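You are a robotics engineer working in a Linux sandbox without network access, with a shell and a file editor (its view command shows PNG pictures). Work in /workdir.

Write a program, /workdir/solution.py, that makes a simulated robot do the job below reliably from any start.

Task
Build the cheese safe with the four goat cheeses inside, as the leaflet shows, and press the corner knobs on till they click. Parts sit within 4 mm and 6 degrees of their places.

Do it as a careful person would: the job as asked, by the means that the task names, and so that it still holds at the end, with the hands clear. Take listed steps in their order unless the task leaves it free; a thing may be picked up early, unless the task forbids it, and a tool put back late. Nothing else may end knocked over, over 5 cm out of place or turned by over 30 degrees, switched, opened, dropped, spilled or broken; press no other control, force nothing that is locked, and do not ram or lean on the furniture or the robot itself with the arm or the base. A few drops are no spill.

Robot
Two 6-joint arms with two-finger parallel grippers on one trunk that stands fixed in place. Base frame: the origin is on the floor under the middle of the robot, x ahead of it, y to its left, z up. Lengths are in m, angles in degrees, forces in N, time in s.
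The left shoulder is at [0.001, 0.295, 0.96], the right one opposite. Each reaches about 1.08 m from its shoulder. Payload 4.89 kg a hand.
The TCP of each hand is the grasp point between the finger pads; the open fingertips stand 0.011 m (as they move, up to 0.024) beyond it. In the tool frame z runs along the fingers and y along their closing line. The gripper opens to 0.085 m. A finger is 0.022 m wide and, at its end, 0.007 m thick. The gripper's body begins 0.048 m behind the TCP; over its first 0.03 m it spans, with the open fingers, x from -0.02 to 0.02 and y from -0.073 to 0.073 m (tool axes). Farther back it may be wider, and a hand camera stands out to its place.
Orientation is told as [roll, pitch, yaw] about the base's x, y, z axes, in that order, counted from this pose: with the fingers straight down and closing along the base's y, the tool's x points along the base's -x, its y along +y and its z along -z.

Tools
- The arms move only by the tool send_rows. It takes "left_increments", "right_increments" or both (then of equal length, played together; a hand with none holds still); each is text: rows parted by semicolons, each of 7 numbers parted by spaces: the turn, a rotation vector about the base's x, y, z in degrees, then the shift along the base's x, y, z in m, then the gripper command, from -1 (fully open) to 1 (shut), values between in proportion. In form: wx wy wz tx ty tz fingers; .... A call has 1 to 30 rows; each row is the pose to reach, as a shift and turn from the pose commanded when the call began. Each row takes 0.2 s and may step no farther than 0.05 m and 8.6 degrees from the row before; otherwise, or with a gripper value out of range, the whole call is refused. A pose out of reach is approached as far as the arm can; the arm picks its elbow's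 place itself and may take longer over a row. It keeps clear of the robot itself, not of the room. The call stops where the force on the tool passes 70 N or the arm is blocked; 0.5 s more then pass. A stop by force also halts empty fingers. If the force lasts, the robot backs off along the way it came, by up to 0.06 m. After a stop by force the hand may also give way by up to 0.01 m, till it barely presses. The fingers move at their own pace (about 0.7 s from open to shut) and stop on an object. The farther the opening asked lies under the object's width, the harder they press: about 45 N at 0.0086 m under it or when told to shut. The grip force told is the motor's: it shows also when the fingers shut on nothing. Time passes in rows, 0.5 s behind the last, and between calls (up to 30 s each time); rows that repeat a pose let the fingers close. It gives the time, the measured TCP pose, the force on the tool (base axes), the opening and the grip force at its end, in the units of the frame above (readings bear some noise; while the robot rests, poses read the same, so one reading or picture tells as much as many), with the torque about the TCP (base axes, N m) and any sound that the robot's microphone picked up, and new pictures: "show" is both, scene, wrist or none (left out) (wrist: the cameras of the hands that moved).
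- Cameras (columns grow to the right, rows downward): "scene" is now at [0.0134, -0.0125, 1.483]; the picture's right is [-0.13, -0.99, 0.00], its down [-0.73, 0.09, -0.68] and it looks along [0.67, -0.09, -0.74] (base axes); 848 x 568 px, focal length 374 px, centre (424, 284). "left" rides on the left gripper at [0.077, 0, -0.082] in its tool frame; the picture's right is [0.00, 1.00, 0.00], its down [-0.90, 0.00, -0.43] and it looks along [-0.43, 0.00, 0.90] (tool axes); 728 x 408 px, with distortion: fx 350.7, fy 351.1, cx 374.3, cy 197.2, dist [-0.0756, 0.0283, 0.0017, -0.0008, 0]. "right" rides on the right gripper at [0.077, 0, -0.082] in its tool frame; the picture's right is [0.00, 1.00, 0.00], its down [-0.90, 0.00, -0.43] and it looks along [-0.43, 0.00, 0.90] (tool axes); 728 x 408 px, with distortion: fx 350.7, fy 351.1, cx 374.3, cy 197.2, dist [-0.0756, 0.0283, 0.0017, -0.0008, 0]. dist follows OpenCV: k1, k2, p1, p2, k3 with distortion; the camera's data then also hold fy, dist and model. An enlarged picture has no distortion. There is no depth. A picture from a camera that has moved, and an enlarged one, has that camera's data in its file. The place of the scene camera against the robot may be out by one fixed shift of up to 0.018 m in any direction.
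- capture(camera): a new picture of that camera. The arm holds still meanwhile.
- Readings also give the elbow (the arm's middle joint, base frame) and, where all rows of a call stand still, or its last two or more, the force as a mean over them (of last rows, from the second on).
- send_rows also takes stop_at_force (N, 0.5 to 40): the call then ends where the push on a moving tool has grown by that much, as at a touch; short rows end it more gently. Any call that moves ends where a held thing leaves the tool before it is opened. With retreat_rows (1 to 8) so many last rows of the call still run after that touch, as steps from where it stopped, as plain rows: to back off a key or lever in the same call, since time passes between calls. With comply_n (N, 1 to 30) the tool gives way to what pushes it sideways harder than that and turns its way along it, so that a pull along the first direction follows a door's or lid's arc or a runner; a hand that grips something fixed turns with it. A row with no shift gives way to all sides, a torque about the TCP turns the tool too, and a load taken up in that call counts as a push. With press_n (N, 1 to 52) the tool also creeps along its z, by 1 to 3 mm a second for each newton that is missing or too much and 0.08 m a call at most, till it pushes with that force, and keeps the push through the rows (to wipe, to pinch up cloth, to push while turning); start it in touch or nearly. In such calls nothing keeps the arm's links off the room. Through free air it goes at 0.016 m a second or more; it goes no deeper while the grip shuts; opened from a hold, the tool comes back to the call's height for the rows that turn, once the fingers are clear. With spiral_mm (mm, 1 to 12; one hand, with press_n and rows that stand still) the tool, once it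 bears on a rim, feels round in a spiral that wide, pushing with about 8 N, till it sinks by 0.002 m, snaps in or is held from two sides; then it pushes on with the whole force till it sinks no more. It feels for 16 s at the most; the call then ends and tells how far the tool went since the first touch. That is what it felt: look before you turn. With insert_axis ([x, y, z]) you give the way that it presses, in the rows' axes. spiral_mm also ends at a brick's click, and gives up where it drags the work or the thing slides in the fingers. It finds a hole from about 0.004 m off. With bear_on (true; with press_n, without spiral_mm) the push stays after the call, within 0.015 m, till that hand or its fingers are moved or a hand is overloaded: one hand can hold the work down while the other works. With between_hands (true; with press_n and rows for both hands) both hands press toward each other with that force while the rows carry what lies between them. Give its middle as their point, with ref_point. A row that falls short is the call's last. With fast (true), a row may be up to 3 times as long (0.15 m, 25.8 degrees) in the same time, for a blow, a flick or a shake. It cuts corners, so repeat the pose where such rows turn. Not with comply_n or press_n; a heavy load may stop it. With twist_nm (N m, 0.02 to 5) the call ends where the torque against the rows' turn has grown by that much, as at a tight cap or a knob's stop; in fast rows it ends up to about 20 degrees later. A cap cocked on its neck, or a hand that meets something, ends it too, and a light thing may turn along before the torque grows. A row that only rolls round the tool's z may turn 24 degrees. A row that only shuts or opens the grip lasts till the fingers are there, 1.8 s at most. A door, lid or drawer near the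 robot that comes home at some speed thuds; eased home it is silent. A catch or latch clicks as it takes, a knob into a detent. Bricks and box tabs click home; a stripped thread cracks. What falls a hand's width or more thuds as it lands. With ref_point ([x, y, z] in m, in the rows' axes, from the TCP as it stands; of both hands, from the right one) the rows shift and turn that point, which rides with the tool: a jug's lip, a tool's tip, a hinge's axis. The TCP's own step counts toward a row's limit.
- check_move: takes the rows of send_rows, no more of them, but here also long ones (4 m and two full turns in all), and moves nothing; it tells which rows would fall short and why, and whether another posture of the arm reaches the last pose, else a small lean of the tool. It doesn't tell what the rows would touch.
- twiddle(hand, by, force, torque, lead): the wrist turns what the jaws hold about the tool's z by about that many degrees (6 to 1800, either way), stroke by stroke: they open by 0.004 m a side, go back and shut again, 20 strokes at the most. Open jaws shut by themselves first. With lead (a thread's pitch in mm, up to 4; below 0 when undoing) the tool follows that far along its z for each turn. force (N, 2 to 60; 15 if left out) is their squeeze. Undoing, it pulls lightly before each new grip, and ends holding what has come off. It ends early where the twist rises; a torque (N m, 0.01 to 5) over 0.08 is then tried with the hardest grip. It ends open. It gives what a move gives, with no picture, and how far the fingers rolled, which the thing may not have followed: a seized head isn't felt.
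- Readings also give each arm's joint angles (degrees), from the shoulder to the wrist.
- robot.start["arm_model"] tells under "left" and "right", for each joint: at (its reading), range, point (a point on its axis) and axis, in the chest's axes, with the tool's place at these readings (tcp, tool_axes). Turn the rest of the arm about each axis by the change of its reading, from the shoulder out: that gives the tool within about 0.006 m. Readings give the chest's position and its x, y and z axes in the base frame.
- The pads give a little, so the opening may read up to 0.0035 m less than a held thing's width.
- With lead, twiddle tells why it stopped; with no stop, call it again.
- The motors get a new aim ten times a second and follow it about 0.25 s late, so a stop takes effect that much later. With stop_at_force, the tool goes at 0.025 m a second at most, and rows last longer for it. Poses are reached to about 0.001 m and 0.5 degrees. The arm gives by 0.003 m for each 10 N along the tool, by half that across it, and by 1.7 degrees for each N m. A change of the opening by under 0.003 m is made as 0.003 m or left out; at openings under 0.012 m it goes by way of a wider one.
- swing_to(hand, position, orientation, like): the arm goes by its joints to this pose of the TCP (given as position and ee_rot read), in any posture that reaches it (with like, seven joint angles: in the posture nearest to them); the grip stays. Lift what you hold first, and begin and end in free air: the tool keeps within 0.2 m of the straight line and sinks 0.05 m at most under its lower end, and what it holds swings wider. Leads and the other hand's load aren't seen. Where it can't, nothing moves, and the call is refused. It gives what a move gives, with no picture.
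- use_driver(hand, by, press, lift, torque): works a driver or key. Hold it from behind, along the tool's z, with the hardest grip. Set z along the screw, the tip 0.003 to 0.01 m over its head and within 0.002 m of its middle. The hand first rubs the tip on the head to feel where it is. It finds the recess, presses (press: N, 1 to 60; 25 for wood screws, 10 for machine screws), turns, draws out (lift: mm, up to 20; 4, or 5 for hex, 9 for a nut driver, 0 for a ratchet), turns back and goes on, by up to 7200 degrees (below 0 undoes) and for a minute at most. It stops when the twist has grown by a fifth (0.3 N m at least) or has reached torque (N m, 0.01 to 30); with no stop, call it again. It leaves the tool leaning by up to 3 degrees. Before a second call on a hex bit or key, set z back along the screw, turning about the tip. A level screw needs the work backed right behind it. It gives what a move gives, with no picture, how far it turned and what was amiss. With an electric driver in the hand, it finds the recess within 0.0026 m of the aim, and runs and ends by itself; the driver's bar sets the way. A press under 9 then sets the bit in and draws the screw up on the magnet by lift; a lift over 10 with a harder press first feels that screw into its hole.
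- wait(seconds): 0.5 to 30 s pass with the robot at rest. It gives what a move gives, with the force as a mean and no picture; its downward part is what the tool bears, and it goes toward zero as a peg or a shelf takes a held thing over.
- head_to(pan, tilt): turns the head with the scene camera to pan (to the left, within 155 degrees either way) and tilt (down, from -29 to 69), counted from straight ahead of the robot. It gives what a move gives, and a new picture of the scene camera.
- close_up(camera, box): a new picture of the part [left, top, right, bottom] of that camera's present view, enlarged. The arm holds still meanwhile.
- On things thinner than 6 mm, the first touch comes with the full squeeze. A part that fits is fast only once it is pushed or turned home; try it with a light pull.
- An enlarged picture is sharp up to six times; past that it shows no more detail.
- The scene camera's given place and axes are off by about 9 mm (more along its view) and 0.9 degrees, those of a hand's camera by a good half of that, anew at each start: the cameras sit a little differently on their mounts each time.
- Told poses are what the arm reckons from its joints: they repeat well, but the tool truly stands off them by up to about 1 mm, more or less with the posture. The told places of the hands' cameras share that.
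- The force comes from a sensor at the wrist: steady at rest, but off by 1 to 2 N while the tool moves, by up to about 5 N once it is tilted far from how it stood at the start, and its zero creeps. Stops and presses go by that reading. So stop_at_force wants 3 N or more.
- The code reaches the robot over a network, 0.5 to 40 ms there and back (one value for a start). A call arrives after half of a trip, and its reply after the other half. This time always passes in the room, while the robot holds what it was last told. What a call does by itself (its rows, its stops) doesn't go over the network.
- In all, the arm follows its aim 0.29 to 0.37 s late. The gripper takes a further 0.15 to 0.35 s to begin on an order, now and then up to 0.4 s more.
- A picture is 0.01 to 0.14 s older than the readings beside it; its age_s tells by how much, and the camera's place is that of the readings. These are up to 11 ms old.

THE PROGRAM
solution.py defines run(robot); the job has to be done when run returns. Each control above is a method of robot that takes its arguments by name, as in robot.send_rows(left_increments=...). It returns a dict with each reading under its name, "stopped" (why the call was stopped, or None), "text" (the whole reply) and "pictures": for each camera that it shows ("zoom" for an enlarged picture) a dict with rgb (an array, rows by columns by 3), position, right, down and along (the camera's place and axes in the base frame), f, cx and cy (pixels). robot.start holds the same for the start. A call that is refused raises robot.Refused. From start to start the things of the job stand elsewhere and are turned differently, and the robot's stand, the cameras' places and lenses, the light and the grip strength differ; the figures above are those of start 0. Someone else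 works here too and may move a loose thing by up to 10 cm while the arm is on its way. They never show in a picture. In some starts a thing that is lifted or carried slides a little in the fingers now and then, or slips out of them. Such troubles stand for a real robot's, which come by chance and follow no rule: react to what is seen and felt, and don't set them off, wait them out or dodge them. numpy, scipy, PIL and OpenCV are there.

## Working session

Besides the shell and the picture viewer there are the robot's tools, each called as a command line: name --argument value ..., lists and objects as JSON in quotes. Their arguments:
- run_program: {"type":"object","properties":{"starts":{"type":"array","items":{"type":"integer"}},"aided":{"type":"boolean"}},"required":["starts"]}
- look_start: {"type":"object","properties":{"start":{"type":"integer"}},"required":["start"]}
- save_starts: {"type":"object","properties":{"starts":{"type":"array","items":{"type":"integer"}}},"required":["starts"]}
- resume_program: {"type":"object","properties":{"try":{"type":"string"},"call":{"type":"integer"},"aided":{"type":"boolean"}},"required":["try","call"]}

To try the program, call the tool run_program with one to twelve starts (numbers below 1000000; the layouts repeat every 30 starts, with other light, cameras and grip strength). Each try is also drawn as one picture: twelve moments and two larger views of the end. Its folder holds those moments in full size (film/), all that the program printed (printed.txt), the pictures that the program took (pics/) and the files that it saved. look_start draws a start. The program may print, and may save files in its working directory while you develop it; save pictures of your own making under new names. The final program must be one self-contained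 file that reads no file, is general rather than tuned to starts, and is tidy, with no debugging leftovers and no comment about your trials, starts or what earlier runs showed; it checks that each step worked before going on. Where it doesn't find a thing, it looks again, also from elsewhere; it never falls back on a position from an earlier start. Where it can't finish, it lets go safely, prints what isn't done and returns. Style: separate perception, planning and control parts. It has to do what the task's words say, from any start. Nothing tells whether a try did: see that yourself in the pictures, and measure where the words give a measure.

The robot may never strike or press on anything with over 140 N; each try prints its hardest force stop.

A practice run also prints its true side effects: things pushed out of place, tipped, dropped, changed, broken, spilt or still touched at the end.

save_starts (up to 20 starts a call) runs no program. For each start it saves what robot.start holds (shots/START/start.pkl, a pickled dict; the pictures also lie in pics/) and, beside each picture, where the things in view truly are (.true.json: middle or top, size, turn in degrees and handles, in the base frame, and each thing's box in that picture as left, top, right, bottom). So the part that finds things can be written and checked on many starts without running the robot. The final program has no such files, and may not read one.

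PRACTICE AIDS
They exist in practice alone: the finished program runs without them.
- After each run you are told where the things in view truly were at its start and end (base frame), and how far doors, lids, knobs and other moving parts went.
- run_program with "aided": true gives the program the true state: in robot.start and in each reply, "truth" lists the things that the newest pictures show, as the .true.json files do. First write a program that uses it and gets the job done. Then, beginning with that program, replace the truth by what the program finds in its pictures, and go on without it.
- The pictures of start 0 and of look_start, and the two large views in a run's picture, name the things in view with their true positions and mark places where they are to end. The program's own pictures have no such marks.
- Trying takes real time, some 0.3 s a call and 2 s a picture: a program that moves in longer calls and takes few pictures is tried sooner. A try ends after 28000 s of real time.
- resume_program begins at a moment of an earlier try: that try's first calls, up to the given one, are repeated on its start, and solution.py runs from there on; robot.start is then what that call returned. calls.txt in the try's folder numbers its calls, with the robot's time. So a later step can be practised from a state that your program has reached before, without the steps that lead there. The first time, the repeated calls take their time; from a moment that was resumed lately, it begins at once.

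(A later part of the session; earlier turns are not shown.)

```bash
cd /workdir && cat src/60_build.py | tail -n +301
```

```text
        elif pose is not part.pose:
            part.pose, part.views = at_height(levelled(pose), world.board.pose), ()
        self.release(job)

    def drag(self, part):
        """Drags a flat panel out over the edge of the board, if there is a way; tells whether it tried."""
        arm, plan = self.arm, self.planner.drag(part)
        if plan is None:
            return False
        tools, goal = plan
        self.travel(raised(tools[0], 0.04), self.planner.DRAG_OPENING)
        arm.move(raised(tools[0], HOVER))
        arm.push_down(tools[0], 4)
        arm.play(*(at_height(tool, arm.aim) for tool in tools[1:]), press_n=5)
        arm.move(raised(arm.aim, 0.04))
        part.pose, part.views = goal, ()
        if not self.inspect(part, goal):
            self.world.lose(part)
        return True

    def hand_over(self, job):
        """Gives the part in the right hand to the left one."""
        for _ in range(4):
            meeting, planned_grip = self.planner.meeting(job), job.grip
            if meeting is None:
                break
            pose, grip = meeting
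            self.carry(job, pose @ job.grip)
            self.check_grip(job, self.arm.look())
            if distance(job.grip, planned_grip) < 0.004:
                if self.take_over(Job(job.part, grip), self.arm.pose @ inverse(job.grip)):
                    self.release(job)
                    return
                self.planner.helper.misses.append(pose @ grip)
        raise Mishap(f"the {job.kind.name} can't be handed over")

    def take_over(self, offer, pose):
        """Has the left hand grip a part that is held at a pose; tells whether it does, or is parked again."""
        helper, tool = self.helper, pose @ offer.grip
        with contextlib.suppress(Mishap):
            self.move_helper(backed_off(tool, TAKING_WAY), wide_opening(offer.kind))
            if helper.play(tool, stop_at_force=4) and distance(helper.pose, tool) < 0.003 and helper.grip(offer):
                self.offer, offer.part.pose = offer, pose
                self.mind_helper()
                return True
            self.open_helper(offer)
        note("not taken", helper.readings["text"])
        self.park_helper()
        return False

    def present(self, offer):
        """Has the left hand hold its part upright for the right one, each time in another way. Returns the part."""
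        helper, world, part = self.helper, self.world, offer.part
        world.lose(part)
        world.loose.append(part)
        self.overlook(*self.STATIONS[0])
        route = self.planner.showing(offer, helper.aim, self.arm_bodies())
        if route is None:
            raise Mishap(f"the {part.kind.name} can't be held upright")
        helper.play(*route.rows)
        offer.shown.append(route.rows[-1])
        self.mind_helper()
        part.pose, part.views = helper.pose @ inverse(offer.grip), ()
        if not helper.holds(offer):
            self.offer, self.dropped = None, True
            world.lose(part, under=part.pose)
            raise Mishap(f"the {part.kind.name} has slipped out of the fingers")
        if self.inspect(part, part.pose):
            offer.grip = inverse(part.pose) @ helper.pose
        part.pose = helper.pose @ inverse(offer.grip)
        return part

    def arm_bodies(self):
        """The right arm with what it holds, for the left one to keep clear of."""
        held = [(self.job.kind.body, self.arm.pose @ inverse(self.job.grip))] if self.job else []
        return self.planner.kinematics.bodies(self.arm.pose, round(self.arm.width, 3)) + held

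    def mind_helper(self):
        """Tells the world where the left arm is, for the right one to keep clear of."""
        helper = self.helper
        bodies = self.planner.helper.kinematics.bodies(helper.pose, round(helper.width, 3))
        self.world.helper = bodies if distance(helper.pose, self.PARKED) > 0.01 else []

    def move_helper(self, goal, opening):
        self.world.helper = []
        obstacles = self.planner.obstacles(extra=self.arm_bodies())
        route = self.planner.helper.route(self.helper.aim, goal, hand(opening).skin, obstacles)
        try:
            if route is None:
                raise Mishap("there is no free way for the other hand")
            self.helper.opening = opening
            self.helper.move(*route.rows)
        finally:
            self.mind_helper()

    def open_helper(self, offer):
        """Opens the left hand and draws it back along its fingers."""
        self.offer = None
        self.helper.open_and_leave(wide_opening(offer.kind), backed_off(self.helper.aim, TAKING_WAY))

    def park_helper(self):
        """Takes the left hand out of the way, unless it holds a part."""
        if not self.offer and distance(self.helper.pose, self.PARKED) > 0.01:
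            self.move_helper(self.PARKED, self.helper.opening)

    # ---- Putting a part in ----

    def place(self, job):
        """Carries the part in hand to its slot, puts it in, and checks that it sits there."""
        arm, world, kind = self.arm, self.world, job.kind
        self.carry(job, job.hover(world.floor))
        arm.sounds["snap"], finish = 0, self.click_on if kind is KNOB else self.press_home
        for probes in self.PROBES:
            seated = self.line_up(job)
            if self.lower(job, seated, kind.travel, probes if kind.travel else probes[:1]) and finish(job, seated):
                break
            arm.move(*steps(arm.aim, raised(seated, entry_height(kind)), 0.01), job.hover(world.floor))
        else:
            raise Mishap(f"the {kind.name} doesn't go in")
        world.lose(job.part)
        world.built.append((kind, job.slot))
        self.release(job)
        views = [arm.look()]
        fit = world.measure_safe(views)
        world.take_stock(kind, fit.pose if fit.convincing else world.floor, views)
        if (kind, job.slot) not in world.built:
            raise Mishap(f"the {kind.name} didn't stay in its place")

    def carry(self, job, goal):
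        """Lifts the part clear of what it stands in, and takes it to the goal."""
        arm = self.arm
        for _ in range(3):
            lifted = raised(arm.aim, self.planner.lift(job.part, arm.aim @ inverse(job.grip)))
            route = self.planner.carry_route(job, lifted, goal)
            if route is None:
                raise Mishap(f"there is no free way for the {job.kind.name}")
            if arm.play(*steps(arm.aim, lifted, 0.008), lifted, *route.rows, goal):
                return
            self.check_grip(job, arm.look())
        raise Mishap(f"the arm was {arm.readings['stopped']}")

    def check_grip(self, job, view):
        """Makes sure that the part is still in the hand, and measures how it sits there."""
        if not self.arm.holds(job):
            raise Mishap(f"the {job.kind.name} has slipped out of the fingers")
        tool = self.arm.pose
        fit = measure_held(job.kind, job.grip, tool, [view], self.world.bodies(job.part))
        note("held", job, fit, tool, self.world)
        if fit.convincing:
            job.grip = inverse(fit.pose) @ tool

    def line_up(self, job):
        """Holds the part over its place by what the camera shows of both. Returns the tool's pose at the seat."""
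        arm, world = self.arm, self.world
        for _ in range(4):
            view = arm.look()
            self.check_grip(job, view)
            safe = world.measure_safe([view], job.part, [(job.kind.body, arm.pose @ inverse(job.grip))])
            note("safe", safe, job, arm.pose)
            if safe.quality < 0.5:
                raise Mishap("the safe isn't where it was")
            hover = job.hover(safe.pose)
            rotation, vector = difference(arm.pose, hover)
            if np.linalg.norm(vector) < 0.005 and np.linalg.norm(rotation) < 2:
                break
            self.carry(job, hover)
        return safe.pose @ job.seat @ job.grip

    def lower(self, job, seated, travel, probes):
        """Lowers the part at each probe (mm aside) in turn; tells whether it got past the rim of its place."""
        arm, kind = self.arm, job.kind
        if np.linalg.norm((arm.aim - seated)[:2, 3]) > 0.01:
            arm.move(at_height(seated, arm.aim))
        for probe in probes:
            gap = arm.push_down(shift(self.world.floor[:3, :2] @ probe / 1000) @ seated, kind.force)
            note("gap", kind.name, probe, gap)
            if not arm.holds(job):
                raise Mishap(f"the {kind.name} has slipped out of the fingers")
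            if gap < max(travel - 0.004, 0.0025):
                return True
            arm.move(raised(arm.aim, 0.006))
        return False

    def press_home(self, job, seated):
        """Presses the part on where it stands a little proud, and tells whether it is at its seat."""
        arm, kind = self.arm, job.kind
        gap = arm.pose[2, 3] - seated[2, 3]
        if kind.travel and 0.0015 < gap < 0.016:
            gap = arm.push_down(at_height(arm.aim, seated), kind.press)
            note("pressed", kind.name, gap)
        return gap < 0.0025

    def click_on(self, job, seated):
        """Makes a knob click. Where the fingers slid on it first, their shut tips press it on."""
        arm = self.arm
        if arm.sounds["snap"]:
            return True
        if arm.pose[2, 3] - seated[2, 3] > 0.0035:
            return False
        top = apply(self.world.floor @ job.seat, KNOB.height * Z)
        on_top = backed_off(frame(arm.aim[:3, :3], top), fingertip(0.0))
        self.world.lose(job.part, under=on_top)
        self.release(job, raised(on_top, HOVER))
        arm.set_opening(0.0)
        self.press_knob(on_top)
        return True

    def press_knob(self, on_top):
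        gap = self.arm.push_down(on_top, KNOB.press)
        note("pressed from above", gap, self.arm.sounds)
        if not self.arm.sounds["snap"] and gap > 0.002:
            self.arm.move(backed_off(self.arm.aim, 0.03))
            raise Mishap("a knob doesn't click")

    def secure_knobs(self):
        """Presses those knobs again that may not be home: all of them if one was heard to come loose."""
        for slot in range(len(KNOB.slots)) if self.arm.sounds["pop"] else self.world.proud:
            on_top = self.planner.knob_press(slot)
            if on_top is None:
                raise Mishap("a knob can't be pressed")
            self.travel(raised(on_top, 2 * HOVER), 0.0)
            self.arm.sounds["snap"] = 0
            self.press_knob(on_top)
            self.arm.move(raised(on_top, 4 * HOVER))


def run(robot):
    builder = Builder(robot)
    try:
        builder.build()
    except Mishap as mishap:
        print(f"Stopped because {mishap}.")
        if builder.world:
            builder.give_up()
    else:
        if not builder.unfinished():
            print("The cheese safe is built.")
    if builder.unfinished():
        print(f"Not in place: {builder.unfinished()}.")
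```

```bash
cd /workdir && cat src/50_arm.py; cat dev/harness.py; cat dev/replay.py
```

```text
# ======================================================================================
# Control
# ======================================================================================

class Mishap(Exception):
    """A step went wrong; the text says how."""


def steps(start, goal, length=0.049):
    """The poses of a straight move, no farther apart than a row may be."""
    rotation, vector = difference(start, goal)
    count = int(np.ceil(max(np.linalg.norm(vector) / length, np.linalg.norm(rotation) / 8.5, 0.5)))
    return [displaced(start, rotation * share, vector * share) for share in np.arange(1, count + 1) / count]


def nearest_on(line, pose):
    """The pose on a line of poses that is nearest to this one."""
    options = []
    for start, end in zip(line, line[1:]):
        rotation, vector = difference(start, end)
        share = np.clip((pose - start)[:3, 3] @ vector / max(vector @ vector, 1e-12), 0, 1)
        options.append(displaced(start, share * rotation, share * vector))
    return min(options, key=lambda option: distance(option, pose))


class Arm:
    """One arm with its gripper and its camera."""

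    CALL_ROWS = 30

    def __init__(self, robot, side):
        self.robot = robot
        self.side = side
        self.readings = robot.start
        self.aim = self.pose  # the commanded pose, which rows count from
        self.opening = FULL_OPENING
        self.mount = np.eye(4)
        self.strength = 45.0  # the full grip's force
        self.sounds = collections.Counter()

    def reading(self, name):
        return self.readings[f"{self.side}_{name}"]

    @property
    def pose(self):
        rotation = Rotation.from_euler("xyz", self.reading("ee_rot"), degrees=True)
        return frame(rotation.as_matrix(), self.reading("position")) @ DOWN

    @property
    def width(self):
        return self.reading("gripper_width")

    def holds(self, job, force=1.0):
        """Whether the fingers press on the job's part; they may lie askew on one that has fallen."""
        slack = 0.008 if job.slot is None else 0.003
        return -0.003 < self.width - job.kind.hold.width < slack and self.reading("gripper_force") > force

    def play(self, *poses, **options):
        """Moves through the poses, and tells whether that went without a stop."""
        rows = [row for a, b in zip([self.aim, *poses], poses) for row in steps(a, b)]
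        fingers_command = 1 - 2 * self.opening / FULL_OPENING
        start = self.aim
        for first in range(0, len(rows), self.CALL_ROWS):
            batch = rows[first:first + self.CALL_ROWS]
            text = ";".join(" ".join(f"{value:.5f}" for value in np.r_[(*difference(start, row), fingers_command)])
                            for row in batch)
            self.readings = self.robot.send_rows(**{f"{self.side}_increments": text}, **options)
            for heard in re.findall(r"heard:(.*)", self.readings["text"]):
                self.sounds.update(re.findall(r"\w+", heard.replace("click", "snap")))
            if self.readings["stopped"]:
                self._reckon_aim(nearest_on([start, *batch], self.pose))
                return False
            start = batch[-1]
        self._reckon_aim(start)
        return True

    def _reckon_aim(self, expected):
        """The joints stick a little, so small misses are taken over only in part."""
        rotation, vector = difference(expected, self.pose)
        share = 0.25 if np.linalg.norm(vector) < 0.003 and np.linalg.norm(rotation) < 1.5 else 1
        self.aim = displaced(expected, share * rotation, share * vector)

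    def move(self, *poses):
        """Moves through the poses, in what should be free air."""
        for way in (poses, poses[-1:]):
            if not self.play(*way):
                raise Mishap(f"the arm was {self.readings['stopped']}")
            if distance(self.pose, poses[-1]) < 0.003:
                return
        raise Mishap("the arm fell short of its aim")

    def push_down(self, goal, force):
        """Goes over the goal and down to it and beyond, until something bears that force."""
        self.play(at_height(goal, self.aim), raised(goal, -0.005 - 0.0008 * force), stop_at_force=force)
        return self.pose[2, 3] - goal[2, 3]

    def set_opening(self, opening):
        self.opening = opening
        self.play(self.aim)

    def open_and_leave(self, opening, goal):
        self.opening = opening
        self.move(self.aim, *steps(self.aim, goal, 0.025))

    def grip(self, job):
        """Closes the fingers on a part, gently if it is soft, and tells whether they hold it."""
        hold = job.kind.hold
        if hold.squeeze is None:
            self.set_opening(0.0)
            self.strength = max(self.reading("gripper_force"), 15.0)
        else:
            self.set_opening(hold.width - max(0.0022, 0.0006 + 0.0095 * hold.squeeze / self.strength))
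            for _ in range(4):
                before = self.width
                if self.play(self.aim) and abs(self.width - before) < 0.0005:
                    break
        return self.holds(job, force=2.5)

    def look(self):
        picture = self.robot.capture(camera=self.side)["pictures"][self.side]
        return View({**picture, "position": apply(self.pose, CAMERA_PLACE)}, self.mount,
                    [(fingers(round(self.width, 3)), self.pose)])




# ---- development harness ----
import pickle as _pk, time as _time, traceback as _tb, base64 as _b64, zlib as _zl
np.set_printoptions(precision=4,suppress=True,linewidth=250)
_KINDS={k.name:k for k in (FLOOR,*LEAFLET_STEPS)}
_NAMES={'rack':'drying rack','cheese':'goat cheese','post':'grooved post','gauze panel':'gauze panel','front panel':'front panel','roof':'safe roof','knob':'corner knob','floor':'cheese safe floor'}
class _S: n=0; log=None; truth=[]; verbose=False; notes=[]; t=0; quiet=False; cpu=0
def _log(*a,show=False):
    s=' '.join(str(x) for x in a)
    if _S.log: _S.log.write(s+'\n'); _S.log.flush()
    if (show or _S.verbose) and not _S.quiet: print(s)
def _d(a,b):
    r,v=difference(a,b); R=a[:3,:3].T
    return '(%.1f %.1f %.1f mm; %.1f %.1f %.1f)'%(*(1000*R@v),*(R@r))
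def _true(name,pose,kind=None):
    k=_KINDS[name]; c=apply(pose,k.height/2*Z)
    T=[t for t in _S.truth if t['name']==_NAMES[name]]
    if not T: return ''
    t=min(T,key=lambda t:np.linalg.norm(c-t['centre']))
    e=1000*pose[:3,:3].T@(c-t['centre'])
    return 'err(%.1f %.1f %.1f; yaw %.1f tilt %s)'%(*e,(yaw_of(pose)-t['yaw']+180)%360-180,t['tilt'])
def _state(b):
    w=b.world
    return dict(mount=b.arm.mount,opening=b.arm.opening,strength=b.arm.strength,board=(w.board.pose,w.board.xs,w.board.ys),floor=w.floor,built=[(k.name,s) for k,s in w.built],
                loose=[(p.kind.name,p.pose) for p in w.loose if not p.views],stands=[(p.kind.name,p.pose) for p in w.stands],kin=b.planner.kinematics.__dict__,kin2=b.planner.helper.kinematics.__dict__,
                last=w.last_seen,dropped=b.dropped,proud=w.proud)
def _pack(p): return {getattr(k,'name',k):np.uint8(np.round(np.log(c/1e-7+1)*16)) for k,c in p.chances.items()}
def _restore(b,s):
    b.arm.mount=s['mount']; b.arm.opening=s['opening']; b.arm.strength=s.get('strength',45)
    w=b.world=World(Area(*s['board'])); w.floor=s['floor']; ks=[Kinematics.__new__(Kinematics) for _ in range(2)]
    ks[0].__dict__.update(s['kin']); ks[1].__dict__.update(s['kin2']); b.planner=Rescue(*ks,w)
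    w.built=[(_KINDS[k],i) for k,i in s['built']]; w.loose=[Part(_KINDS[k],p) for k,p in s['loose']]; w.stands=[Part(_KINDS[k],p) for k,p in s['stands']]
    w.last_seen=s['last']; b.dropped=s['dropped']; w.proud=s['proud']
    if 'palette' in s: w.palette=Palette.__new__(Palette); w.palette.chances={_KINDS.get(k,k):np.float32((np.exp(c/16)-1)*1e-7) for k,c in s['palette'].items()}
def _where(kind,pose,w):
    m=kind.shape.middle(pose); T=[t for t in _S.truth if t['name']==_NAMES[kind.name]]; s='uvh %s tilt %.0f yaw %.0f'%(apply(inverse(w.floor),m).round(4),tilt_of(pose),yaw_of(inverse(w.floor)@pose))
    if T:
        t=min(T,key=lambda t:np.linalg.norm(m-t['centre'])); s+=' err %s true tilt %s'%((1000*(m-t['centre'])).round(1),t['tilt'])
    return s
def note(tag,*a):
    _S.notes.append((_S.n,tag,*a))
    if tag=='checkpoint':
        if _S.rec: _pk.dump(('checkpoint',_S.n,_state(a[0])),_S.rec); _S.rec.flush()
        _log('== call',_S.n,'t %.0f cpu %.0f'%(_S.t,_time.process_time()),'built',len(a[0].world.built))
    elif tag=='mount': _log('mount',_d(np.eye(4),a[0]),'q %.2f'%a[1].quality,'floor',a[1].pose[:3,3],_true('floor',a[1].pose),show=True)
    elif tag=='surveyed':
        w=a[0]
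        if _S.rec: _pk.dump(('palette',-1,_pack(w.palette)),_S.rec)
        _log('found',{k.name[:5]:len(w.loose_parts(k)) for k in LEAFLET_STEPS},show=True)
        for p in w.loose: _log('  ',p.kind.name,(inverse(w.floor)@p.pose)[:3,3],round(yaw_of(inverse(w.floor)@p.pose),1),_true(p.kind.name,p.pose))
    elif tag=='loose': _log(' loose',a[0],'q %.2f/%.0f'%(a[1].quality,a[1].length),_d(a[2],a[1].pose),_true(a[0],a[1].pose))
    elif tag=='placed': _log(' placed',a[0],a[3],'q %.2f/%.0f'%(a[1].quality,a[1].length),_d(a[2],a[1].pose),_true(a[0],a[2]))
    elif tag=='held':
        job,held,tool,w=a; name=job.kind.name
        _log(' held',name,'q %.2f/%.0f'%(held.quality,held.length),'vs grip',_d(tool@inverse(job.grip),held.pose),_true(name,held.pose))
    elif tag=='safe':
        safe,job,tool=a
        _log(' safe q %.2f/%.0f'%(safe.quality,safe.length),_true('floor',safe.pose),'part vs seat',_d(safe.pose@job.seat,tool@inverse(job.grip)))
    elif tag=='route': pass
    elif tag=='suspects':
        for fit in a[0]: _log(' suspect',a[1].name,'q %.2f/%.0f'%(fit.quality,fit.length),_where(a[1],fit.pose,a[2]))
    elif tag=='fallen':
        part,rough,fit,w=a; _log(' fallen',part.kind.name,'rough %.2f q %.2f'%(rough.quality,fit.quality),fit.shown.round(),'moved',_d(part.pose,fit.pose),_where(part.kind,fit.pose,w))
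    elif tag=='catch': _log(' catch',a[0].kind.name,'cost %.0f lean %.0f slant %s'%(a[1],lean_of(a[2]),_d(np.eye(4),a[0].slant)),'grip',a[0].grip[:3,3],'tilt %.0f'%lean_of(a[0].grip))
    elif tag=='missed': _log(' MISSED',a[0].kind.name,a[1][:3,3],show=True)
    elif tag=='mishap': _log(' MISHAP',a[0])
    else: _log(' ',tag,*[round(float(x),4) if isinstance(x,(float,np.floating)) else x for x in a],show=False)
_S.rec=None
class _Recorder:
    def __init__(s,robot):
        s._r=robot; s.start=robot.start; s.Refused=robot.Refused; s._save('start',{},robot.start)
    def _save(s,name,kw,r):
        if r.get('truth'): _S.truth=r['truth']
        _S.t=r.get('t',_S.t)
        if _S.rec:
            q=dict(r); q['pictures']={c:{**p,'rgb':cv2.imencode('.png',np.ascontiguousarray(p['rgb']),[cv2.IMWRITE_PNG_COMPRESSION,1])[1]} for c,p in (r.get('pictures') or {}).items()}
            _pk.dump((name,kw,q),_S.rec); _S.rec.flush()
        if 'right_position' in r and name!='start':
            ex=[l for l in r['text'].split('\n') if not l.startswith(('left_','right_','chest','head','t:','right joints','left joints','stopped'))]
            h='left' if 'left_increments' in kw else 'right'; rows=kw.get(h+'_increments','').split(';')
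            _log('   #%d %.1f %s %s%d'%(_S.n,r['t'],name,'L' if h=='left' else 'n',len(rows)),{k:v for k,v in kw.items() if 'incr' not in k} or '',r[h+'_position'],r[h+'_ee_rot'],'F',r[h+'_ft_force'],'M',r[h+'_moment'],'w',r[h+'_gripper_width'],r[h+'_gripper_force'],(r['stopped'] or '')[:90],ex or '')
        elif name!='start': _log('   #%d %s'%(_S.n,name))
    def __getattr__(s,name):
        def call(**kw):
            _S.n+=1
            r=getattr(s._r,name)(**kw); s._save(name,kw,r); return r
        return call
_run=run
def run(robot):
    _S.log=open('log.txt','w'); _S.rec=open('rec.pkl','wb')
    if _RESUME:
        state=_pk.loads(_zl.decompress(_b64.b64decode(_RESUME)))
        def survey(b):
            _restore(b,state)
            if 'palette' in state: _pk.dump(('palette',-1,state['palette']),_S.rec)
        Builder.survey=survey
    try: _run(_Recorder(robot))
    except Exception: _log(_tb.format_exc(),show=True)
    except BaseException as e: _log('practice stop',type(e).__name__,show=True)
    _log('end: calls',_S.n,'t',_S.t,'cpu %.0f'%_time.process_time(),show=True)
exec(open('/workdir/dev/data.py').read())
_h=open('/workdir/dev/harness.py').read(); exec(_h[:_h.index('class _Recorder')]); _S.verbose=True
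class _B: pass
def restore(run,call):
    R,c=records(run); b=_B(); b.arm=_B(); _restore(b,{**c[call],'palette':c[-1]})
    def views(*ns):
        vs=[recview(R,n,b.arm.mount) for n in ns]; _S.truth=sum([v.truth or [] for v in vs],[]); return vs
    return b,views,R
```

```bash
cd /workdir && cat src/20_kit.py
```

```text
@dataclass(frozen=True)
class Hold:
    """How the fingers take a part. Heights count from the part's underside."""

    height: float   # middle of the stretch that the pads close on
    depth: float    # how far the fingertips reach past that
    lowest: float   # no fingertip goes lower
    width: float    # the part's width between the pads
    opening: float  # the opening to come and go with
    step: float     # degrees between the directions in which the fingers may close
    leans: tuple    # how far the fingers may lean about that line, toward the camera's side and from it
    squeeze: float = None  # the grip force for a soft part; others get the full grip


@dataclass(frozen=True)
class Catch:
    """How the fingers can take a part that has fallen."""

    opening: float         # the opening to come with
    places: tuple          # poses on the part; the fingers come down their z and close along their y
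    leans: tuple           # how far the fingers may lean about that y
    depths: tuple          # how far the fingertips may reach past a place, the best first
    skews: tuple = (0,)    # how far the pads may slant to the faces until the part is lifted
    offsets: tuple = (0,)  # how far the part may lie off their middle until they close


@dataclass(frozen=True, eq=False)
class Kind:
    """A sort of part. Its frame lies in the middle of its underside, with z up."""

    name: str
    shape: Shape         # as the cameras see it
    body: Shape          # a simpler form, to keep clear of
    contrasts: tuple     # (upright solid, height, tone): how a section stands out from around it
    symmetry: float      # it is the same after this turn; 0 if it is round
    slots: tuple = ()    # its places in the safe, in the floor's frame
    hold: Hold = None
    catch: Catch = None
    lookalike: float = 0  # it looks much the same after this turn
    echoes: tuple = ()   # and after these shifts
    flips: tuple = ()    # and from afar, once it has fallen, after these turns about its middle
    clear: float = 0.65  # with less of its outline on edges than this, it may have fallen over
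    gauze: Shape = None
    stand: Shape = None  # what props it up on the board
    travel: float = 0    # the way from where it can first touch the safe to its place
    force: float = 4     # the push with which it is put in
    press: float = 18    # the push that takes it home where it sticks
    aside: float = 0     # how far off its place it is held for the camera to see past it

    @property
    def half_width(self):
        return np.abs(self.body.corners[:, :2]).max()

    @property
    def height(self):
        return self.body.corners[:, 2].max()


LIGHTER, BROWNER = (0.12, 0, 0), (-0.3, 0.25, -0.25)
YELLOWER, GREYER = (0, 0.1, 0), (0, -0.1, 0)
GREENER, REDDER = (0, 0, 0.15), (0, 0, -0.5)

CORNERS = ((-1, -1), (1, -1), (1, 1), (-1, 1))
POST_PITCH = 0.075
FLOOR_TOP, SLATE_TOP, RACK_TOP, WALL_TOP, ROOF_TOP, PIN_TOP = 0.03, 0.0305, 0.0415, 0.147, 0.157, 0.168


def on_each_side(offset):
    """A place at the front of the safe, and the same at its right, back and left."""
    return tuple(turn(angle * Z) @ shift(offset) for angle in (0, 90, 180, 270))


def in_each_corner(pitch, height):
    return tuple(shift((a * pitch, b * pitch, height)) for a, b in CORNERS)


def spun(heights, step):
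    return tuple(shift(height * Z) @ turn(spin * Z) for height in heights for spin in range(0, 360, step))


def either_way(least, most):
    return tuple(lean for lean in range(-most, most + 1, 15) if abs(lean) >= least)


def describe_floor():
    plate, slate = block(0.095, 0.095, 0, FLOOR_TOP), block(0.063, 0.063, FLOOR_TOP, SLATE_TOP)
    holes = [square(0.0061, FLOOR_TOP, (a * POST_PITCH, b * POST_PITCH)) for a, b in CORNERS]
    return Kind("floor", Shape([plate], [square(0.063, SLATE_TOP), *holes]), Shape([plate]),
                ((plate, FLOOR_TOP, YELLOWER), (slate, SLATE_TOP, GREYER)), symmetry=90)


def describe_rack():
    slats = [box((-0.062, 0.062), (y - 0.0055, y + 0.0055), (0.007, 0.011))
             for y in np.linspace(-0.0565, 0.0565, 8)]
    handle = [turned_solid((0.006, 0.011), (0.006, 0.05)),
              turned_solid((0.006, 0.05), (0.008, 0.057), (0.008, 0.0666), (0.004, 0.069))]
    grate = block(0.062, 0.062, 0, 0.011)
    return Kind("rack", Shape(slats + handle), Shape([grate, peg(0.008, 0.011, 0.069)]),
                ((grate, 0.011, YELLOWER),), symmetry=180, lookalike=90, slots=(shift(SLATE_TOP * Z),),
                echoes=(0.016 * Y, -0.016 * Y), flips=(90 * Z,),
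                hold=Hold(0.062, 0.012, 0.02, 0.016, 0.04, 15, (-30, 30)),
                catch=Catch(0.03, spun((0.061,), 15), either_way(0, 90), (0.01,)))


def describe_cheese():
    wheel = turned_solid((0.0232, 0), (0.025, 0.005), (0.025, 0.017), (0.0235, 0.0213), (0.0231, 0.0218),
                         (0.0225, 0.022))
    return Kind("cheese", Shape([wheel]), Shape([peg(0.025, 0, 0.022)]), ((wheel, 0.018, LIGHTER),),
                symmetry=0, slots=in_each_corner(0.033, RACK_TOP), force=3, clear=0.75,
                hold=Hold(0.012, 0.008, 0.004, 0.0496, 0.062, 15, (-45, 45), squeeze=6),
                catch=Catch(0.06, spun((0.011,), 15), either_way(0, 90), (0.008, 0.003)))


def describe_post():
    """The grooves face +x and +y."""
    span = (0.019, 0.136)
    column = [box((-0.01, 0.005), (-0.01, 0.005), span), box((0.005, 0.01), (-0.01, -0.004), span),
              box((-0.01, -0.004), (0.005, 0.01), span), box((0.004, 0.01), (0.004, 0.01), span)]
    tenon = Solid(np.vstack([square(0.0045, 0), square(0.006, 0.003), square(0.006, 0.019)]))
    pin = turned_solid((0.004, 0.136), (0.004, 0.154), (0.00225, 0.157))
    shaft, socket = block(0.01, 0.01, *span), block(0.015, 0.015, 0, 0.016)
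    return Kind("post", Shape([*column, tenon, pin]), Shape([shaft, tenon, peg(0.004, 0.136, 0.157)]),
                ((socket, 0.004, BROWNER), (socket, 0.014, BROWNER),
                 (shaft, 0.03, LIGHTER), (shaft, 0.08, YELLOWER), (shaft, 0.134, LIGHTER)),
                symmetry=360, lookalike=90, slots=on_each_side((-POST_PITCH, -POST_PITCH, 0.011)),
                echoes=tuple(step * 0.01 * Z for step in (-2, -1, 1, 2)), flips=(180 * X, 90 * Z, 180 * Z, 270 * Z),
                hold=Hold(0.122, 0.013, 0.03, 0.02, 0.036, 90, (-30, 30)),
                catch=Catch(0.032, spun(np.linspace(0.028, 0.127, 12), 90), either_way(30, 150),
                            (0.008, 0.003, -0.002, -0.0055), (0, 15, -15), (0, 0.004, -0.004)),
                stand=Shape([socket]), travel=0.019, force=8)


def describe_panel(name, tone, slots, symmetry, trim=()):
    """The panel runs along x, and -y is its outer side."""
    rails = [block(0.056, 0.0035, 0, 0.012), block(0.056, 0.0035, 0.105, 0.117)]
    stiles = [Solid([[side * x, face * (0.0035 - bevel), z] for face in (-1, 1)
                     for z, bevel in ((0, 0.0015), (0.003, 0), (0.114, 0), (0.117, 0.0015))
                     for x in (0.056, 0.0693 - bevel)]) for side in (-1, 1)]
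    clips = [box((x - 0.01, x + 0.01), (-0.01, 0.01), (0, 0.013)) for x in (-0.05, 0.05)]
    joints = [np.array([(x, -0.003, 0.117), (x, 0.003, 0.117)]) for x in (-0.056, 0.056)]
    sheet = block(0.0693, 0.0035, 0, 0.117)
    borders = ((0, 0.0585, (0, 0.02, -0.02, 0.04, -0.04, 0.058, -0.058)), (90, 0.0693, (0, 0.02, -0.02, 0.04, -0.04)))
    edges = tuple(shift(0.0585 * Z) @ turn((side + flip) * Y) @ shift((along, 0, out - 0.006)) @ turn(spin * Z)
                  for side, out, alongs in borders for along in alongs for flip in (0, 180) for spin in (0, 180))
    return Kind(name, Shape([*rails, *stiles, *trim], joints), Shape([sheet, *trim]),
                ((sheet, 0.007, tone), (sheet, 0.112, tone), *((stile, 0.06, tone) for stile in stiles)),
                symmetry, slots, lookalike=180,
                echoes=tuple(step * 0.0045 * X for step in (-3, -2, -1, 1, 2, 3)),
                flips=(180 * X, 180 * Y, 180 * Z, 90 * Y), gauze=Shape([block(0.056, 0.0005, 0.012, 0.105)]),
                hold=Hold(0.111, 0.012, 0.03, 0.007, 0.026, 180, (-25, 25)), stand=Shape(clips),
                catch=Catch(0.022, edges, either_way(0, 45), (0.012, 0.007, 0.003, 0), (0, 18, -18, 32, -32),
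                            (0, 0.004, -0.004)),
                travel=WALL_TOP - FLOOR_TOP, force=8)


def describe_roof():
    plate = block(0.095, 0.095, 0, 0.01)
    handle = [turned_solid((0.009, 0.01), (0.009, 0.02)),
              turned_solid((0.009, 0.02), (0.014, 0.024), (0.014, 0.036), (0.009, 0.04))]
    holes = [circle(0.0046, 0.01, (a * POST_PITCH, b * POST_PITCH), 16) for a, b in CORNERS]
    return Kind("roof", Shape([plate, *handle], [circle(0.015, 0.01), *holes]),
                Shape([plate, peg(0.014, 0.01, 0.04)]),
                ((plate, 0.01, YELLOWER), (handle[1], 0.032, BROWNER)), symmetry=90,
                slots=(shift(WALL_TOP * Z),), hold=Hold(0.03, 0.01, 0.014, 0.028, 0.05, 5, (-60, -30)),
                catch=Catch(0.042, spun((0.03,), 15), either_way(0, 75), (0.01, 0.005)),
                travel=PIN_TOP - WALL_TOP, force=12, aside=0.1)


def describe_knob():
    dome = [(0.00985 * np.cos(angle), 0.012 + 0.011 * np.sin(angle))
            for angle in np.radians((0, 18, 36, 54, 72, 85))]
    cap = turned_solid((0.00985, 0), *dome)
    return Kind("knob", Shape([cap]), Shape([peg(0.01, 0, 0.023)]), ((cap, 0.011, BROWNER),),
                symmetry=0, slots=in_each_corner(POST_PITCH, ROOF_TOP),
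                hold=Hold(0.008, 0.005, 0.003, 0.0197, 0.038, 15, (-25, 25)), clear=0.85,
                catch=Catch(0.032, spun((0.007,), 15), either_way(0, 120), (0.007, 0.0035, 0.002)),
                flips=(180 * X, *(angle * axis for angle in (45, 90, 135) for axis in circle(1, 0, sides=8))),
                travel=PIN_TOP - ROOF_TOP, force=12, press=38)


LABEL = box((-0.031, 0.031), (-0.0038, -0.003), (0.106, 0.116))
CATCH = box((-0.004, 0.004), (-0.0135, -0.003), (0.002, 0.01))
WALLS = on_each_side((0, -POST_PITCH, FLOOR_TOP))

FLOOR = describe_floor()
RACK = describe_rack()
CHEESE = describe_cheese()
POST = describe_post()
PANEL = describe_panel("gauze panel", GREENER, WALLS[1:], 180)
FRONT = describe_panel("front panel", REDDER, WALLS[:1], 360, (LABEL, CATCH))
ROOF = describe_roof()
KNOB = describe_knob()
LEAFLET_STEPS = (RACK, CHEESE, POST, PANEL, FRONT, ROOF, KNOB)

DOWN = turn(180 * Y)
CAMERA_PLACE = np.array([0.077, 0, -0.082])
FULL_OPENING = 0.085
FINGER_HALF_WIDTH = 0.011


def fingertip(opening):
    """How far the fingertips stand beyond the tool's centre; they move on an arc."""
    return np.sqrt(0.0575 ** 2 - (opening / 2 - 0.0055) ** 2) - 0.033


def open_pads():
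    """The pads of the open fingers as the hand's camera sees them: rubber and backing, with round ends."""
    tip, radius = 0.0103, 0.005
    side = [(FINGER_HALF_WIDTH, tip - 0.0375),
            *((FINGER_HALF_WIDTH - radius * (1 - np.cos(angle)), tip - radius * (1 - np.sin(angle)))
              for angle in np.radians((0, 30, 60, 90)))]
    return Shape([Solid([(a * x, b * (FULL_OPENING / 2 + y), z) for a in (-1, 1) for x, z in side for y in layer])
                  for b in (-1, 1) for layer in ((0, 0.0012), (0.0014, 0.0064))])


@functools.lru_cache(maxsize=None)
def fingers(opening):
    """The two fingers in the tool's frame: pad, finger, inner and outer link of each."""
    tip, inner, spread = fingertip(opening), opening / 2, opening / FULL_OPENING
    knuckle_y, knuckle_z = 0.064 + 0.009 * np.sqrt(spread), -0.064 - 0.024 * spread
    pad = [(FINGER_HALF_WIDTH, inner + y, tip + z) for y in (0, 0.007) for z in (0, -0.0375)]
    finger = [(x, inner + y, tip + z) for x, y, z in (
        (0.008, 0.007, -0.008), (0.008, 0.013, -0.016), (0.0135, 0.001, -0.039), (0.0135, 0.013, -0.039),
        (0.0135, 0.031, -0.047), (0.0135, 0.031, -0.058), (0.0135, 0.001, -0.058))]
    inner_link = [(0.02, y, z) for y, z in (
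        (inner + 0.003, tip - 0.04), (inner + 0.013, tip - 0.042), (inner + 0.013, tip - 0.05),
        (0.021, -0.08), (0.006, -0.08), (0.006, -0.072))]
    outer_link = [(0.022, y, z) for y, z in (
        (inner + 0.031, tip - 0.047), (knuckle_y, knuckle_z + 0.004), (knuckle_y, knuckle_z - 0.006),
        (0.03, -0.092), (0.02, -0.06))]
    return Shape([Solid([(a * x, side * y, z) for a in (-1, 1) for x, y, z in piece])
                  for side in (-1, 1) for piece in (pad, finger, inner_link, outer_link)])


def jaws(opening):
    """Points in the room that the pads sweep as they close, in the tool's frame."""
    tip, across = fingertip(opening), np.linspace(-opening / 2, opening / 2, int(opening / 0.004))
    return np.array(list(itertools.product((-0.008, 0, 0.008), across, tip - np.arange(0.002, 0.03, 0.006))))


@functools.lru_cache(maxsize=None)
def hand(opening):
    """The whole hand in the tool's frame: fingers, palm, body and camera."""
    camera = apply(shift(CAMERA_PLACE) @ turn(-25.4 * Y), block(0.022, 0.026, -0.032, 0.004).corners)
    return fingers(opening) + Shape([block(0.022, 0.04, -0.08, -0.048), peg(0.04, -0.15, -0.075), Solid(camera)])
```

```bash
cd /workdir && cat dev/data.py; sed -n 1,181p src/35_find.py
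```

```text
exec(open('/workdir/dev/lib.py').read())
def wview(p,M=np.eye(4)):
    p=loadpic(p)
    T=p['tool'] if 'tool' in p else frame(Rotation.from_euler('xyz',p['rot'],degrees=True).as_matrix(),p['tcp'])@DOWN
    v=View(p,M,[(fingers(round(p.get('width',0.085),3)),T)]); v.tool=T; v.truth=p.get('truth'); return v
def floor_of(tr): return tpose([t for t in tr if 'floor' in t['name']][0])
def load006(s):
    vs=[wview(f'/workdir/runs/006_start{s}/{n}.pkl') for n in('s0','s1','s2')]
    F=floor_of(sum([v.truth for v in vs],[]))
    def posed(v): return F@shift(v[:3])@turn(v[3:6])
    def mounted(v): return shift(v[6:9])@turn(v[9:])
    def sample(v,r):
        for w in vs: w.mount=mounted(v)
        return [EdgeSamples(w,FLOOR.shape,posed(v),(),r) for w in vs]
    v,q,l=adjust(sample,lambda v,g:g.predicted(posed(v),g.view.told@mounted(v)),(.0007,.0007,.0005,.2,.2,.3,.006,.006,.006,.7,.7,.7),(0.02,0.012,0.005,0.002,0.001))
    for w in vs: w.mount=mounted(v)
    near={n:wview(f'/workdir/runs/006_start{s}/{n}.pkl',mounted(v)) for n in('post','pan','knob','rack','ch1','ch2','ch3','ch4')}
    return levelled(posed(v)),vs,near
def load008(s):
    R,c=records(f'008_start{s}'); st=c[12]
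    return st['floor'],[recview(R,n,st['mount']) for n in(4,6,8,10,12)],R,c
SURVEYS=[os.path.basename(p) for p in sorted(glob.glob('/workdir/runs/0*_start*')) if os.path.basename(p)[:3] in('008','010','011') or os.path.basename(p) in('009_start304','009_start306')]
def survey_views(run):
    """Raw wrist views of a recorded survey (mount = identity), the true floor, and the records."""
    R,c=records(run); n=5 if run[:3] in('008','009') else 9
    idx=[i for i,e in enumerate(R) if e[0]=='capture' and e[1]['camera']=='right'][:n]
    tr=sum([R[i][2].get('truth') or [] for i in idx],[])
    return [recview(R,i) for i in idx],floor_of(tr),R
def true_mount(vs,F):
    def posed(v): return F@shift(v[:3])@turn(v[3:6])
    def mounted(v): return shift(v[6:9])@turn(v[9:])
    def sample(v,r):
        for w in vs: w.mount=mounted(v)
        return [EdgeSamples(w,FLOOR.shape,posed(v),(),r) for w in vs]
    v,q,l=adjust(sample,lambda v,g:g.predicted(posed(v),g.view.told@mounted(v)),(.0007,.0007,.00001,.2,.2,.4,.006,.006,.006,.7,.7,.7),(0.02,0.012,0.005,0.002,0.001))
    for w in vs: w.mount=mounted(v)
    return mounted(v),posed(v),q
def aligned(run):
    F,M=pickle.load(open('/workdir/dev/aligned.pkl','rb'))[run]; vs=survey_views(run)[0]
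    for v,m in zip(vs,M): v.mount=m
    return vs,F
@dataclass
class Area:
    """A level rectangle to search in: its frame, its ranges along that frame's x and y, and a grid."""

    pose: np.ndarray
    xs: tuple
    ys: tuple
    pitch: float = 0.003

    def widened(self, along, across, **changes):
        return replace(self, xs=np.add(self.xs, (-along, along)), ys=np.add(self.ys, (-across, across)), **changes)

    def grid(self, height=0.0, rim=0):
        """The grid's points in the base frame, with rim more of them on each side."""
        xs, ys = (low + self.pitch * np.arange(-rim, round((high - low) / self.pitch) + 1 + rim)
                  for low, high in (self.xs, self.ys))
        x, y = np.meshgrid(xs, ys)
        return apply(self.pose, np.dstack([x, y, np.full_like(x, height)]))


def rim_points(solid, count=20):
    """Points round the solid as seen from above, and the outward direction at each."""
    flat = np.unique(solid.corners[:, :2].round(6), axis=0)
    ring = flat[ConvexHull(flat).vertices]
    sides = np.roll(ring, -1, axis=0) - ring
    ends = np.cumsum(np.linalg.norm(sides, axis=1))
    marks = (np.arange(count) + 0.5) * ends[-1] / count
    index = np.searchsorted(ends, marks)
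    along = unit(sides[index])
    return ring[index] + sides[index] - (ends[index] - marks)[:, None] * along, along[:, ::-1] * (1, -1)


def contrasts(kind, views, area, yaws):
    """For each turn and each place of the area's grid, how far it stands out the way this kind of part does."""
    rim = int((1.5 * kind.half_width + 0.03) / area.pitch)
    rows, columns = area.grid().shape[:2]
    scores = np.zeros((len(yaws), rows, columns), np.float32)
    for solid, height, tone in kind.contrasts:
        points, outward = rim_points(solid)
        pairs = np.stack([points - 0.8 * area.pitch * outward, points + 2 * area.pitch * outward], axis=1)
        total, weight = np.zeros_like(scores), np.full_like(scores, 0.25 * len(points))
        grid = area.grid(height, rim)
        for view in views:
            seen = view.sample(view.uncovered, grid)
            layer = view.sample(view.tones, grid) @ np.float32(np.divide(tone, np.dot(tone, tone)))
            for index, yaw in enumerate(yaws):
                for pair in np.round(pairs @ turn(yaw * Z)[:2, :2].T / area.pitch).astype(int) + rim:
                    inside, outside = (np.s_[y:y + rows, x:x + columns] for x, y in pair)
                    valid = seen[inside] * seen[outside]
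                    total[index] += valid * np.clip(layer[inside] - layer[outside], -0.5, 1)
                    weight[index] += valid
        scores += total / weight / len(kind.contrasts)
    return scores


def spot(kind, views, area, count):
    """The places in the area that look most like this kind of part, as (contrast, rough pose)."""
    period = min(kind.lookalike or kind.symmetry, 180)
    yaws = np.arange(0, period, 6 if kind.half_width > 0.03 else 30) if period else (0,)
    scores, cells = contrasts(kind, views, area, yaws), area.grid()
    best, best_yaw = scores.max(axis=0), np.take(yaws, scores.argmax(axis=0))
    peaks = np.argwhere((best == ndimage.maximum_filter(best, 7)) & (best > 0.2))
    return [(best[peak], frame(area.pose[:3, :3], cells[peak]) @ turn(best_yaw[peak] * Z))
            for peak in sorted(map(tuple, peaks), key=lambda peak: -best[peak])[:count]]


def measure(kind, guess, views, others, doubt):
    """The fit of a part that stands level, about that far from the guess."""
    swing = min(8, np.degrees(doubt / kind.half_width)) if kind.symmetry else 0
    reaches = [reach for reach in (0.012, 0.006, 0.003, 0.0015, 0.001) if reach <= 2 * doubt]
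    return fit_shape(kind.shape, guess, views, (doubt, doubt, 0.0005, 0, 0, swing), others, reaches=reaches)


def label_evidence(pose, views, others):
    """Above 0 if the views show the front panel's label where this pose has it, below 0 if they show none."""
    label, rail = (apply(pose, [(side * x, -0.004, z) for side in (-1, 1) for x in xs for z in (0.1095, 0.1125)])
                   for xs in (np.linspace(0.002, 0.028, 7), np.linspace(0.037, 0.053, 5)))
    total = 0.0
    for view in views:
        frontal = unit(label.mean(axis=0) - view.pose[:3, 3]) @ pose[:3, 1]
        tones = [view.tones_at(points, others) for points in (label, rail)]
        if frontal > 0.25 and min(map(len, tones)) > 6:
            paler = np.median(tones[0][:, 2]) - np.median(tones[1][:, 2])
            total += frontal * (np.clip(paler / -REDDER[2], 0, 1) - 0.5)
    return total


def measure_surely(kind, guess, views, others):
    """Measures a part, and tries the shifts and turns after which it looks much the same."""
    fit = measure(kind, guess, views, others, 0.002)
    echoes = [fit.pose @ shift(echo) for echo in kind.echoes if not echo[2]]
    fit = best_of([fit, *(measure(kind, echo, views, others, 0.002) for echo in echoes)])
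    turns = np.arange(kind.lookalike, kind.symmetry, kind.lookalike) if kind.lookalike else ()
    fits = [fit, *(measure(kind, fit.pose @ turn(angle * Z), views, others, 0.001) for angle in turns)]
    note("facings", kind.name, [round(fit.evidence) for fit in fits], kind is FRONT and [round(label_evidence(fit.pose, views, others), 2) for fit in fits])
    return max(fits, key=lambda fit: label_evidence(fit.pose, views, others)) if kind is FRONT else best_of(fits)


def taken(point, bodies):
    return any(shape.gap(apply(inverse(pose), point)) < 0.009 for shape, pose in bodies)


def overlaps(kind, pose, bodies, depth=0.0025):
    """Whether a part at this pose is sunk that deep in one of the bodies, other than a stand of its kind."""
    points, middle = apply(pose, kind.body.skin), kind.body.middle(pose)
    near = [(shape, other) for shape, other in bodies
            if np.linalg.norm(middle - shape.middle(other)) < kind.body.radius + shape.radius]
    return any(shape.gap(apply(inverse(other), points)).min() < -depth for shape, other in near
               if shape is not kind.stand)


def find(kind, count, views, area, others, witnesses):
    """The fits of up to count parts of a kind in the area, each borne out by that many views."""
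    if count < 1:
        return []
    others, found = list(others), []
    turns = np.arange(-2, 3) * (3 if kind.half_width > 0.03 else 15) if kind.symmetry else (0,)
    guesses = (guess for _, guess in spot(kind, views, area, 300) if not taken(kind.body.middle(guess), others))
    guesses, tried = itertools.islice(guesses, 8 + 4 * count), []

    def likely(fit):
        return (fit.length > 3000 * kind.shape.radius and fit.quality > 0.4 and not overlaps(kind, fit.pose, others)
                and contrasts(kind, views, Area(fit.pose, (0, 0), (0, 0)), (0,)).item() > 0.1)

    while len(found) < count:
        tried = [measure(kind, fit.pose, views, others, 0.002) for fit in tried if likely(fit)]
        for guess in guesses:
            snapped = snap(kind.shape, [guess @ turn(angle * Z) for angle in turns], views, others)
            tried.append(measure(kind, snapped, views, others, 0.002))
            if tried[-1].quality > 0.7 and likely(tried[-1]):
                break
        best = max(filter(likely, tried), key=lambda fit: fit.quality, default=None)
        tried = [fit for fit in tried if fit is not best]
        best = best and measure_surely(kind, best.pose, views, others)
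        if best is None or not best.convincing:
            break
        note("found", kind.name, len(tried), best.quality, best.length, best.witnesses(2000 * kind.shape.radius))
        if best.witnesses(2000 * kind.shape.radius) >= witnesses:
            found.append(best)
            others.append((kind.body, best.pose))
    return found


def find_floor(view):
    """The pose of the safe's floor in a picture of the whole table, or None."""
    fits = []
    for height in np.arange(0.55, 0.96, 0.05):
        area = Area(shift(height * Z), (0.3, 1.2), (-0.8, 0.8), 0.007)
        for contrast, guess in spot(FLOOR, [view], area, 2):
            fit = fit_shape(FLOOR.shape, guess, [view], (0.03, 0.03, 0.03, 0, 0, 5), reaches=(0.012, 0.006, 0.003))
            if contrast > 0.45 and fit.quality > 0.7:
                fits.append((contrast + fit.quality, fit.pose))
    return max(fits, key=lambda pair: pair[0])[1] if fits else None


def grey_span(views, pose, reach, sides):
    """Where along the pose's y the grey board ends on each side, and the lesser step in tone there."""
    grid = Area(pose, sides, (-reach, reach), 0.004).grid()
    masks = [view.sample(view.uncovered, grid) for view in views]
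    layers = [view.sample(view.tones[..., 1], grid) for view in views]
    seen = sum(masks) > 0.5
    yellow = sum(layer * mask for layer, mask in zip(layers, masks)) / (sum(masks) + 1e-6)
    profile = np.array([np.percentile(row[shown], 15) if shown.sum() > 10 else np.nan
                        for row, shown in zip(yellow, seen)])
    rise = ndimage.uniform_filter1d(np.nan_to_num(profile[4:] - profile[:-4]), 3)
    across = apply(inverse(pose), grid[2:-2, 0])[:, 1]
    low, high = np.argmax(-rise * (across < -0.06)), np.argmax(rise * (across > 0.06))
    return (across[low], across[high]), min(-rise[low], rise[high])


def find_board(views, middle):
    """The grey board, whose edges run along the axes of a pose on it.

    Its x runs along its length, and its front, at -y, is the long side toward the robot.
    """
    poses = [middle @ turn(angle * Z) for angle in (0, 90, 180, 270)]
    spans = [(*grey_span(views, pose, 0.32, (-0.3, 0.3)), pose) for pose in poses if pose[:2, 1] @ pose[:2, 3] > 0]
    (front, back), _, pose = max(spans, key=lambda span: span[1])
    ends = grey_span(views, pose @ turn(-90 * Z), 0.65, (-back, -front))[0]
    note("board", [round(float(span[1]), 2) for span in spans], front, back, ends)
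    return Area(pose, ends, (front, back))
```

```bash
cd /workdir && ls -t dev | head -20; cat /tmp/patch.py | head -60; tail -c 2500 solution.py | head -5 >/dev/null; grep -n "def carry_route" -A32 src/40_plan.py; grep -n "class Job" -B2 -A45 src/40_plan.py
```

```text
finalpics.py
final_027.py
src_027
src_026
lint.py
build.py
src_025
heldset.py
facing.py
lg.sh
src_024
chain.py
cover.py
tough.py
src_022
harness.py
draw.py
fall.py
ed.py
src_020

_cg=Builder.check_grip
def _cg2(self,job,view):
    _cg(self,job,view)
    if job.kind.stand:
        head=View(self.robot.start['pictures']['scene'])
        pts=np.vstack([apply(self.world.floor,FLOOR.body.corners),apply(self.arm.pose@inverse(job.grip),job.kind.body.corners)])
        px=head.project(pts); lo,hi=px.min(0)-25,px.max(0)+25
        r=self.robot.close_up(camera='scene',box=[int(v) for v in (*lo,*hi)])
        z=r['pictures']['zoom']; _log('ZOOM',_S.n,job.kind.name,job.slot,lo,hi,z['rgb'].shape,{k:v for k,v in z.items() if k!='rgb'})
        _pk.dump(('checkpoint',_S.n+1000,{**_state(self),'grip':job.grip,'kind':job.kind.name,'part':job.part.pose}),_S.rec)
Builder.check_grip=_cg2
class _Done(BaseException): pass
_pick=Builder.pick
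def _pick2(self,kind):
    if len(self.world.built)>=13: raise _Done
    return _pick(self,kind)
Builder.pick=_pick2
308:    def carry_route(self, job, start, goal, extra=()):
309-        return self.route(start, goal, job.skin(), self.obstacles(job.part, extra), job)
310-
311-    def knob_press(self, slot):
312-        """The pose in which the shut fingers stand on the knob in this slot, or None."""
313-        seat = self.world.floor @ KNOB.slots[slot]
314-        tools = seat @ grips(KNOB)[0]
315-        tools[..., :3, 3] = apply(seat, KNOB.height * Z) - fingertip(0.0) * tools[..., :3, 2]
316-        costs = self.strain([tools, raised(tools, 2 * HOVER)]) + lean_of(tools)
317-        return tools[np.unravel_index(costs.argmin(), costs.shape)] if costs.min() < self.IMPOSSIBLE else None
318-
319-    def viewpoint(self, target, heading, lean, obstacles, height):
320-        """A pose over the target with the camera on it, at about that heading, lean and height; or None."""
321-        swings, tilts, heights = np.array(list(itertools.product(
322-            np.arange(-180, 180, 15), np.arange(-20, 41, 10), height - np.array((0, 0.03, 0.06))))).T
323-        tools = np.array([leaning(heading + swing, tilt) for swing, tilt in zip(swings, tilts)])
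324-        cameras, sights = tools[:, :3, :3] @ CAMERA_PLACE, tools[:, :3, :3] @ turn(-17 * Y)[:3, 2]
325-        tools[:, :3, 3] = target - cameras + sights * ((heights + cameras[:, 2]) / sights[:, 2])[:, None]
326-        gaps = self.clearance(tools, hand(FULL_OPENING).skin, obstacles)
327-        usable = (gaps > 0.02) & (self.kinematics.solve(tools)[0] > 0.015)
328-        costs = 0.3 * np.abs(swings) + np.abs(tilts - lean) - 300 * heights + self.IMPOSSIBLE * ~usable
329-        return tools[np.argmin(costs)] if usable.any() else None
330-
331-    @staticmethod
332-    def detours(start, goal, count):
333-        """Lines of six corners from start to goal: straight, over the top, and round about."""
334-        upward, way = np.eye(6)[2], goal - start
335-        lines = [[start] * 3 + [goal] * 3]
336-        for top in max(start[2], goal[2]) + np.arange(0, 0.25, 0.02):
337-            above = start + (top - start[2]) * upward, goal + (top - goal[2]) * upward
338-            for share in (0, 0.2, 0.4, 0.6):
339-                climb = above[0] + share * (above[1] - above[0])
340-                lines.append([start, climb + (start[2] - top) * upward, climb, above[1], goal, goal])
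157-
158-@dataclass
159:class Job:
160-    """One part to be put into one slot or, where it has none, to be set upright."""
161-
162-    part: Part
163-    grip: np.ndarray  # the tool in the part's frame
164-    slot: int = None
165-    seat: np.ndarray = field(default_factory=lambda: np.eye(4))  # how the part is to end, in the floor's frame
166-    slant: np.ndarray = field(default_factory=lambda: np.eye(4))  # how the tool is off the grip until it closes
167-    shown: list = field(default_factory=list)  # the poses in which the other hand has held the part out
168-
169-    @property
170-    def kind(self):
171-        return self.part.kind
172-
173-    @property
174-    def opening(self):
175-        return self.kind.catch.opening if self.slot is None else self.kind.hold.opening
176-
177-    def approach(self):
178-        return approach(self.kind, self.part.pose @ self.grip, self.slant)
179-
180-    def skin(self):
181-        """Points on the shut hand and the part in it, in the tool's frame."""
182-        return np.vstack([hand(self.kind.hold.width).skin, apply(inverse(self.grip), self.kind.body.skin)])
183-
184-    def hover(self, floor):
185-        """The tool's pose from which the camera sees both the part and its place."""
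186-        above = raised(floor @ self.seat @ self.grip, entry_height(self.kind))
187-        return shift(-self.kind.aside * unit(above[:3, 0] * (X + Y))) @ above
188-
189-
190-@dataclass
191-class Route:
192-    line: np.ndarray  # its corners, in the coordinates of Kinematics
193-    rows: list        # the tool's poses
194-    cost: float
195-
196-
197-class Planner:
198-    """Chooses grasps, viewpoints and routes that the arm reaches without touching anything."""
199-
200-    SPARE_REACH = 0.006
201-    IMPOSSIBLE = 1e4
202-
203-    def __init__(self, kinematics, world):
204-        self.kinematics = kinematics
```

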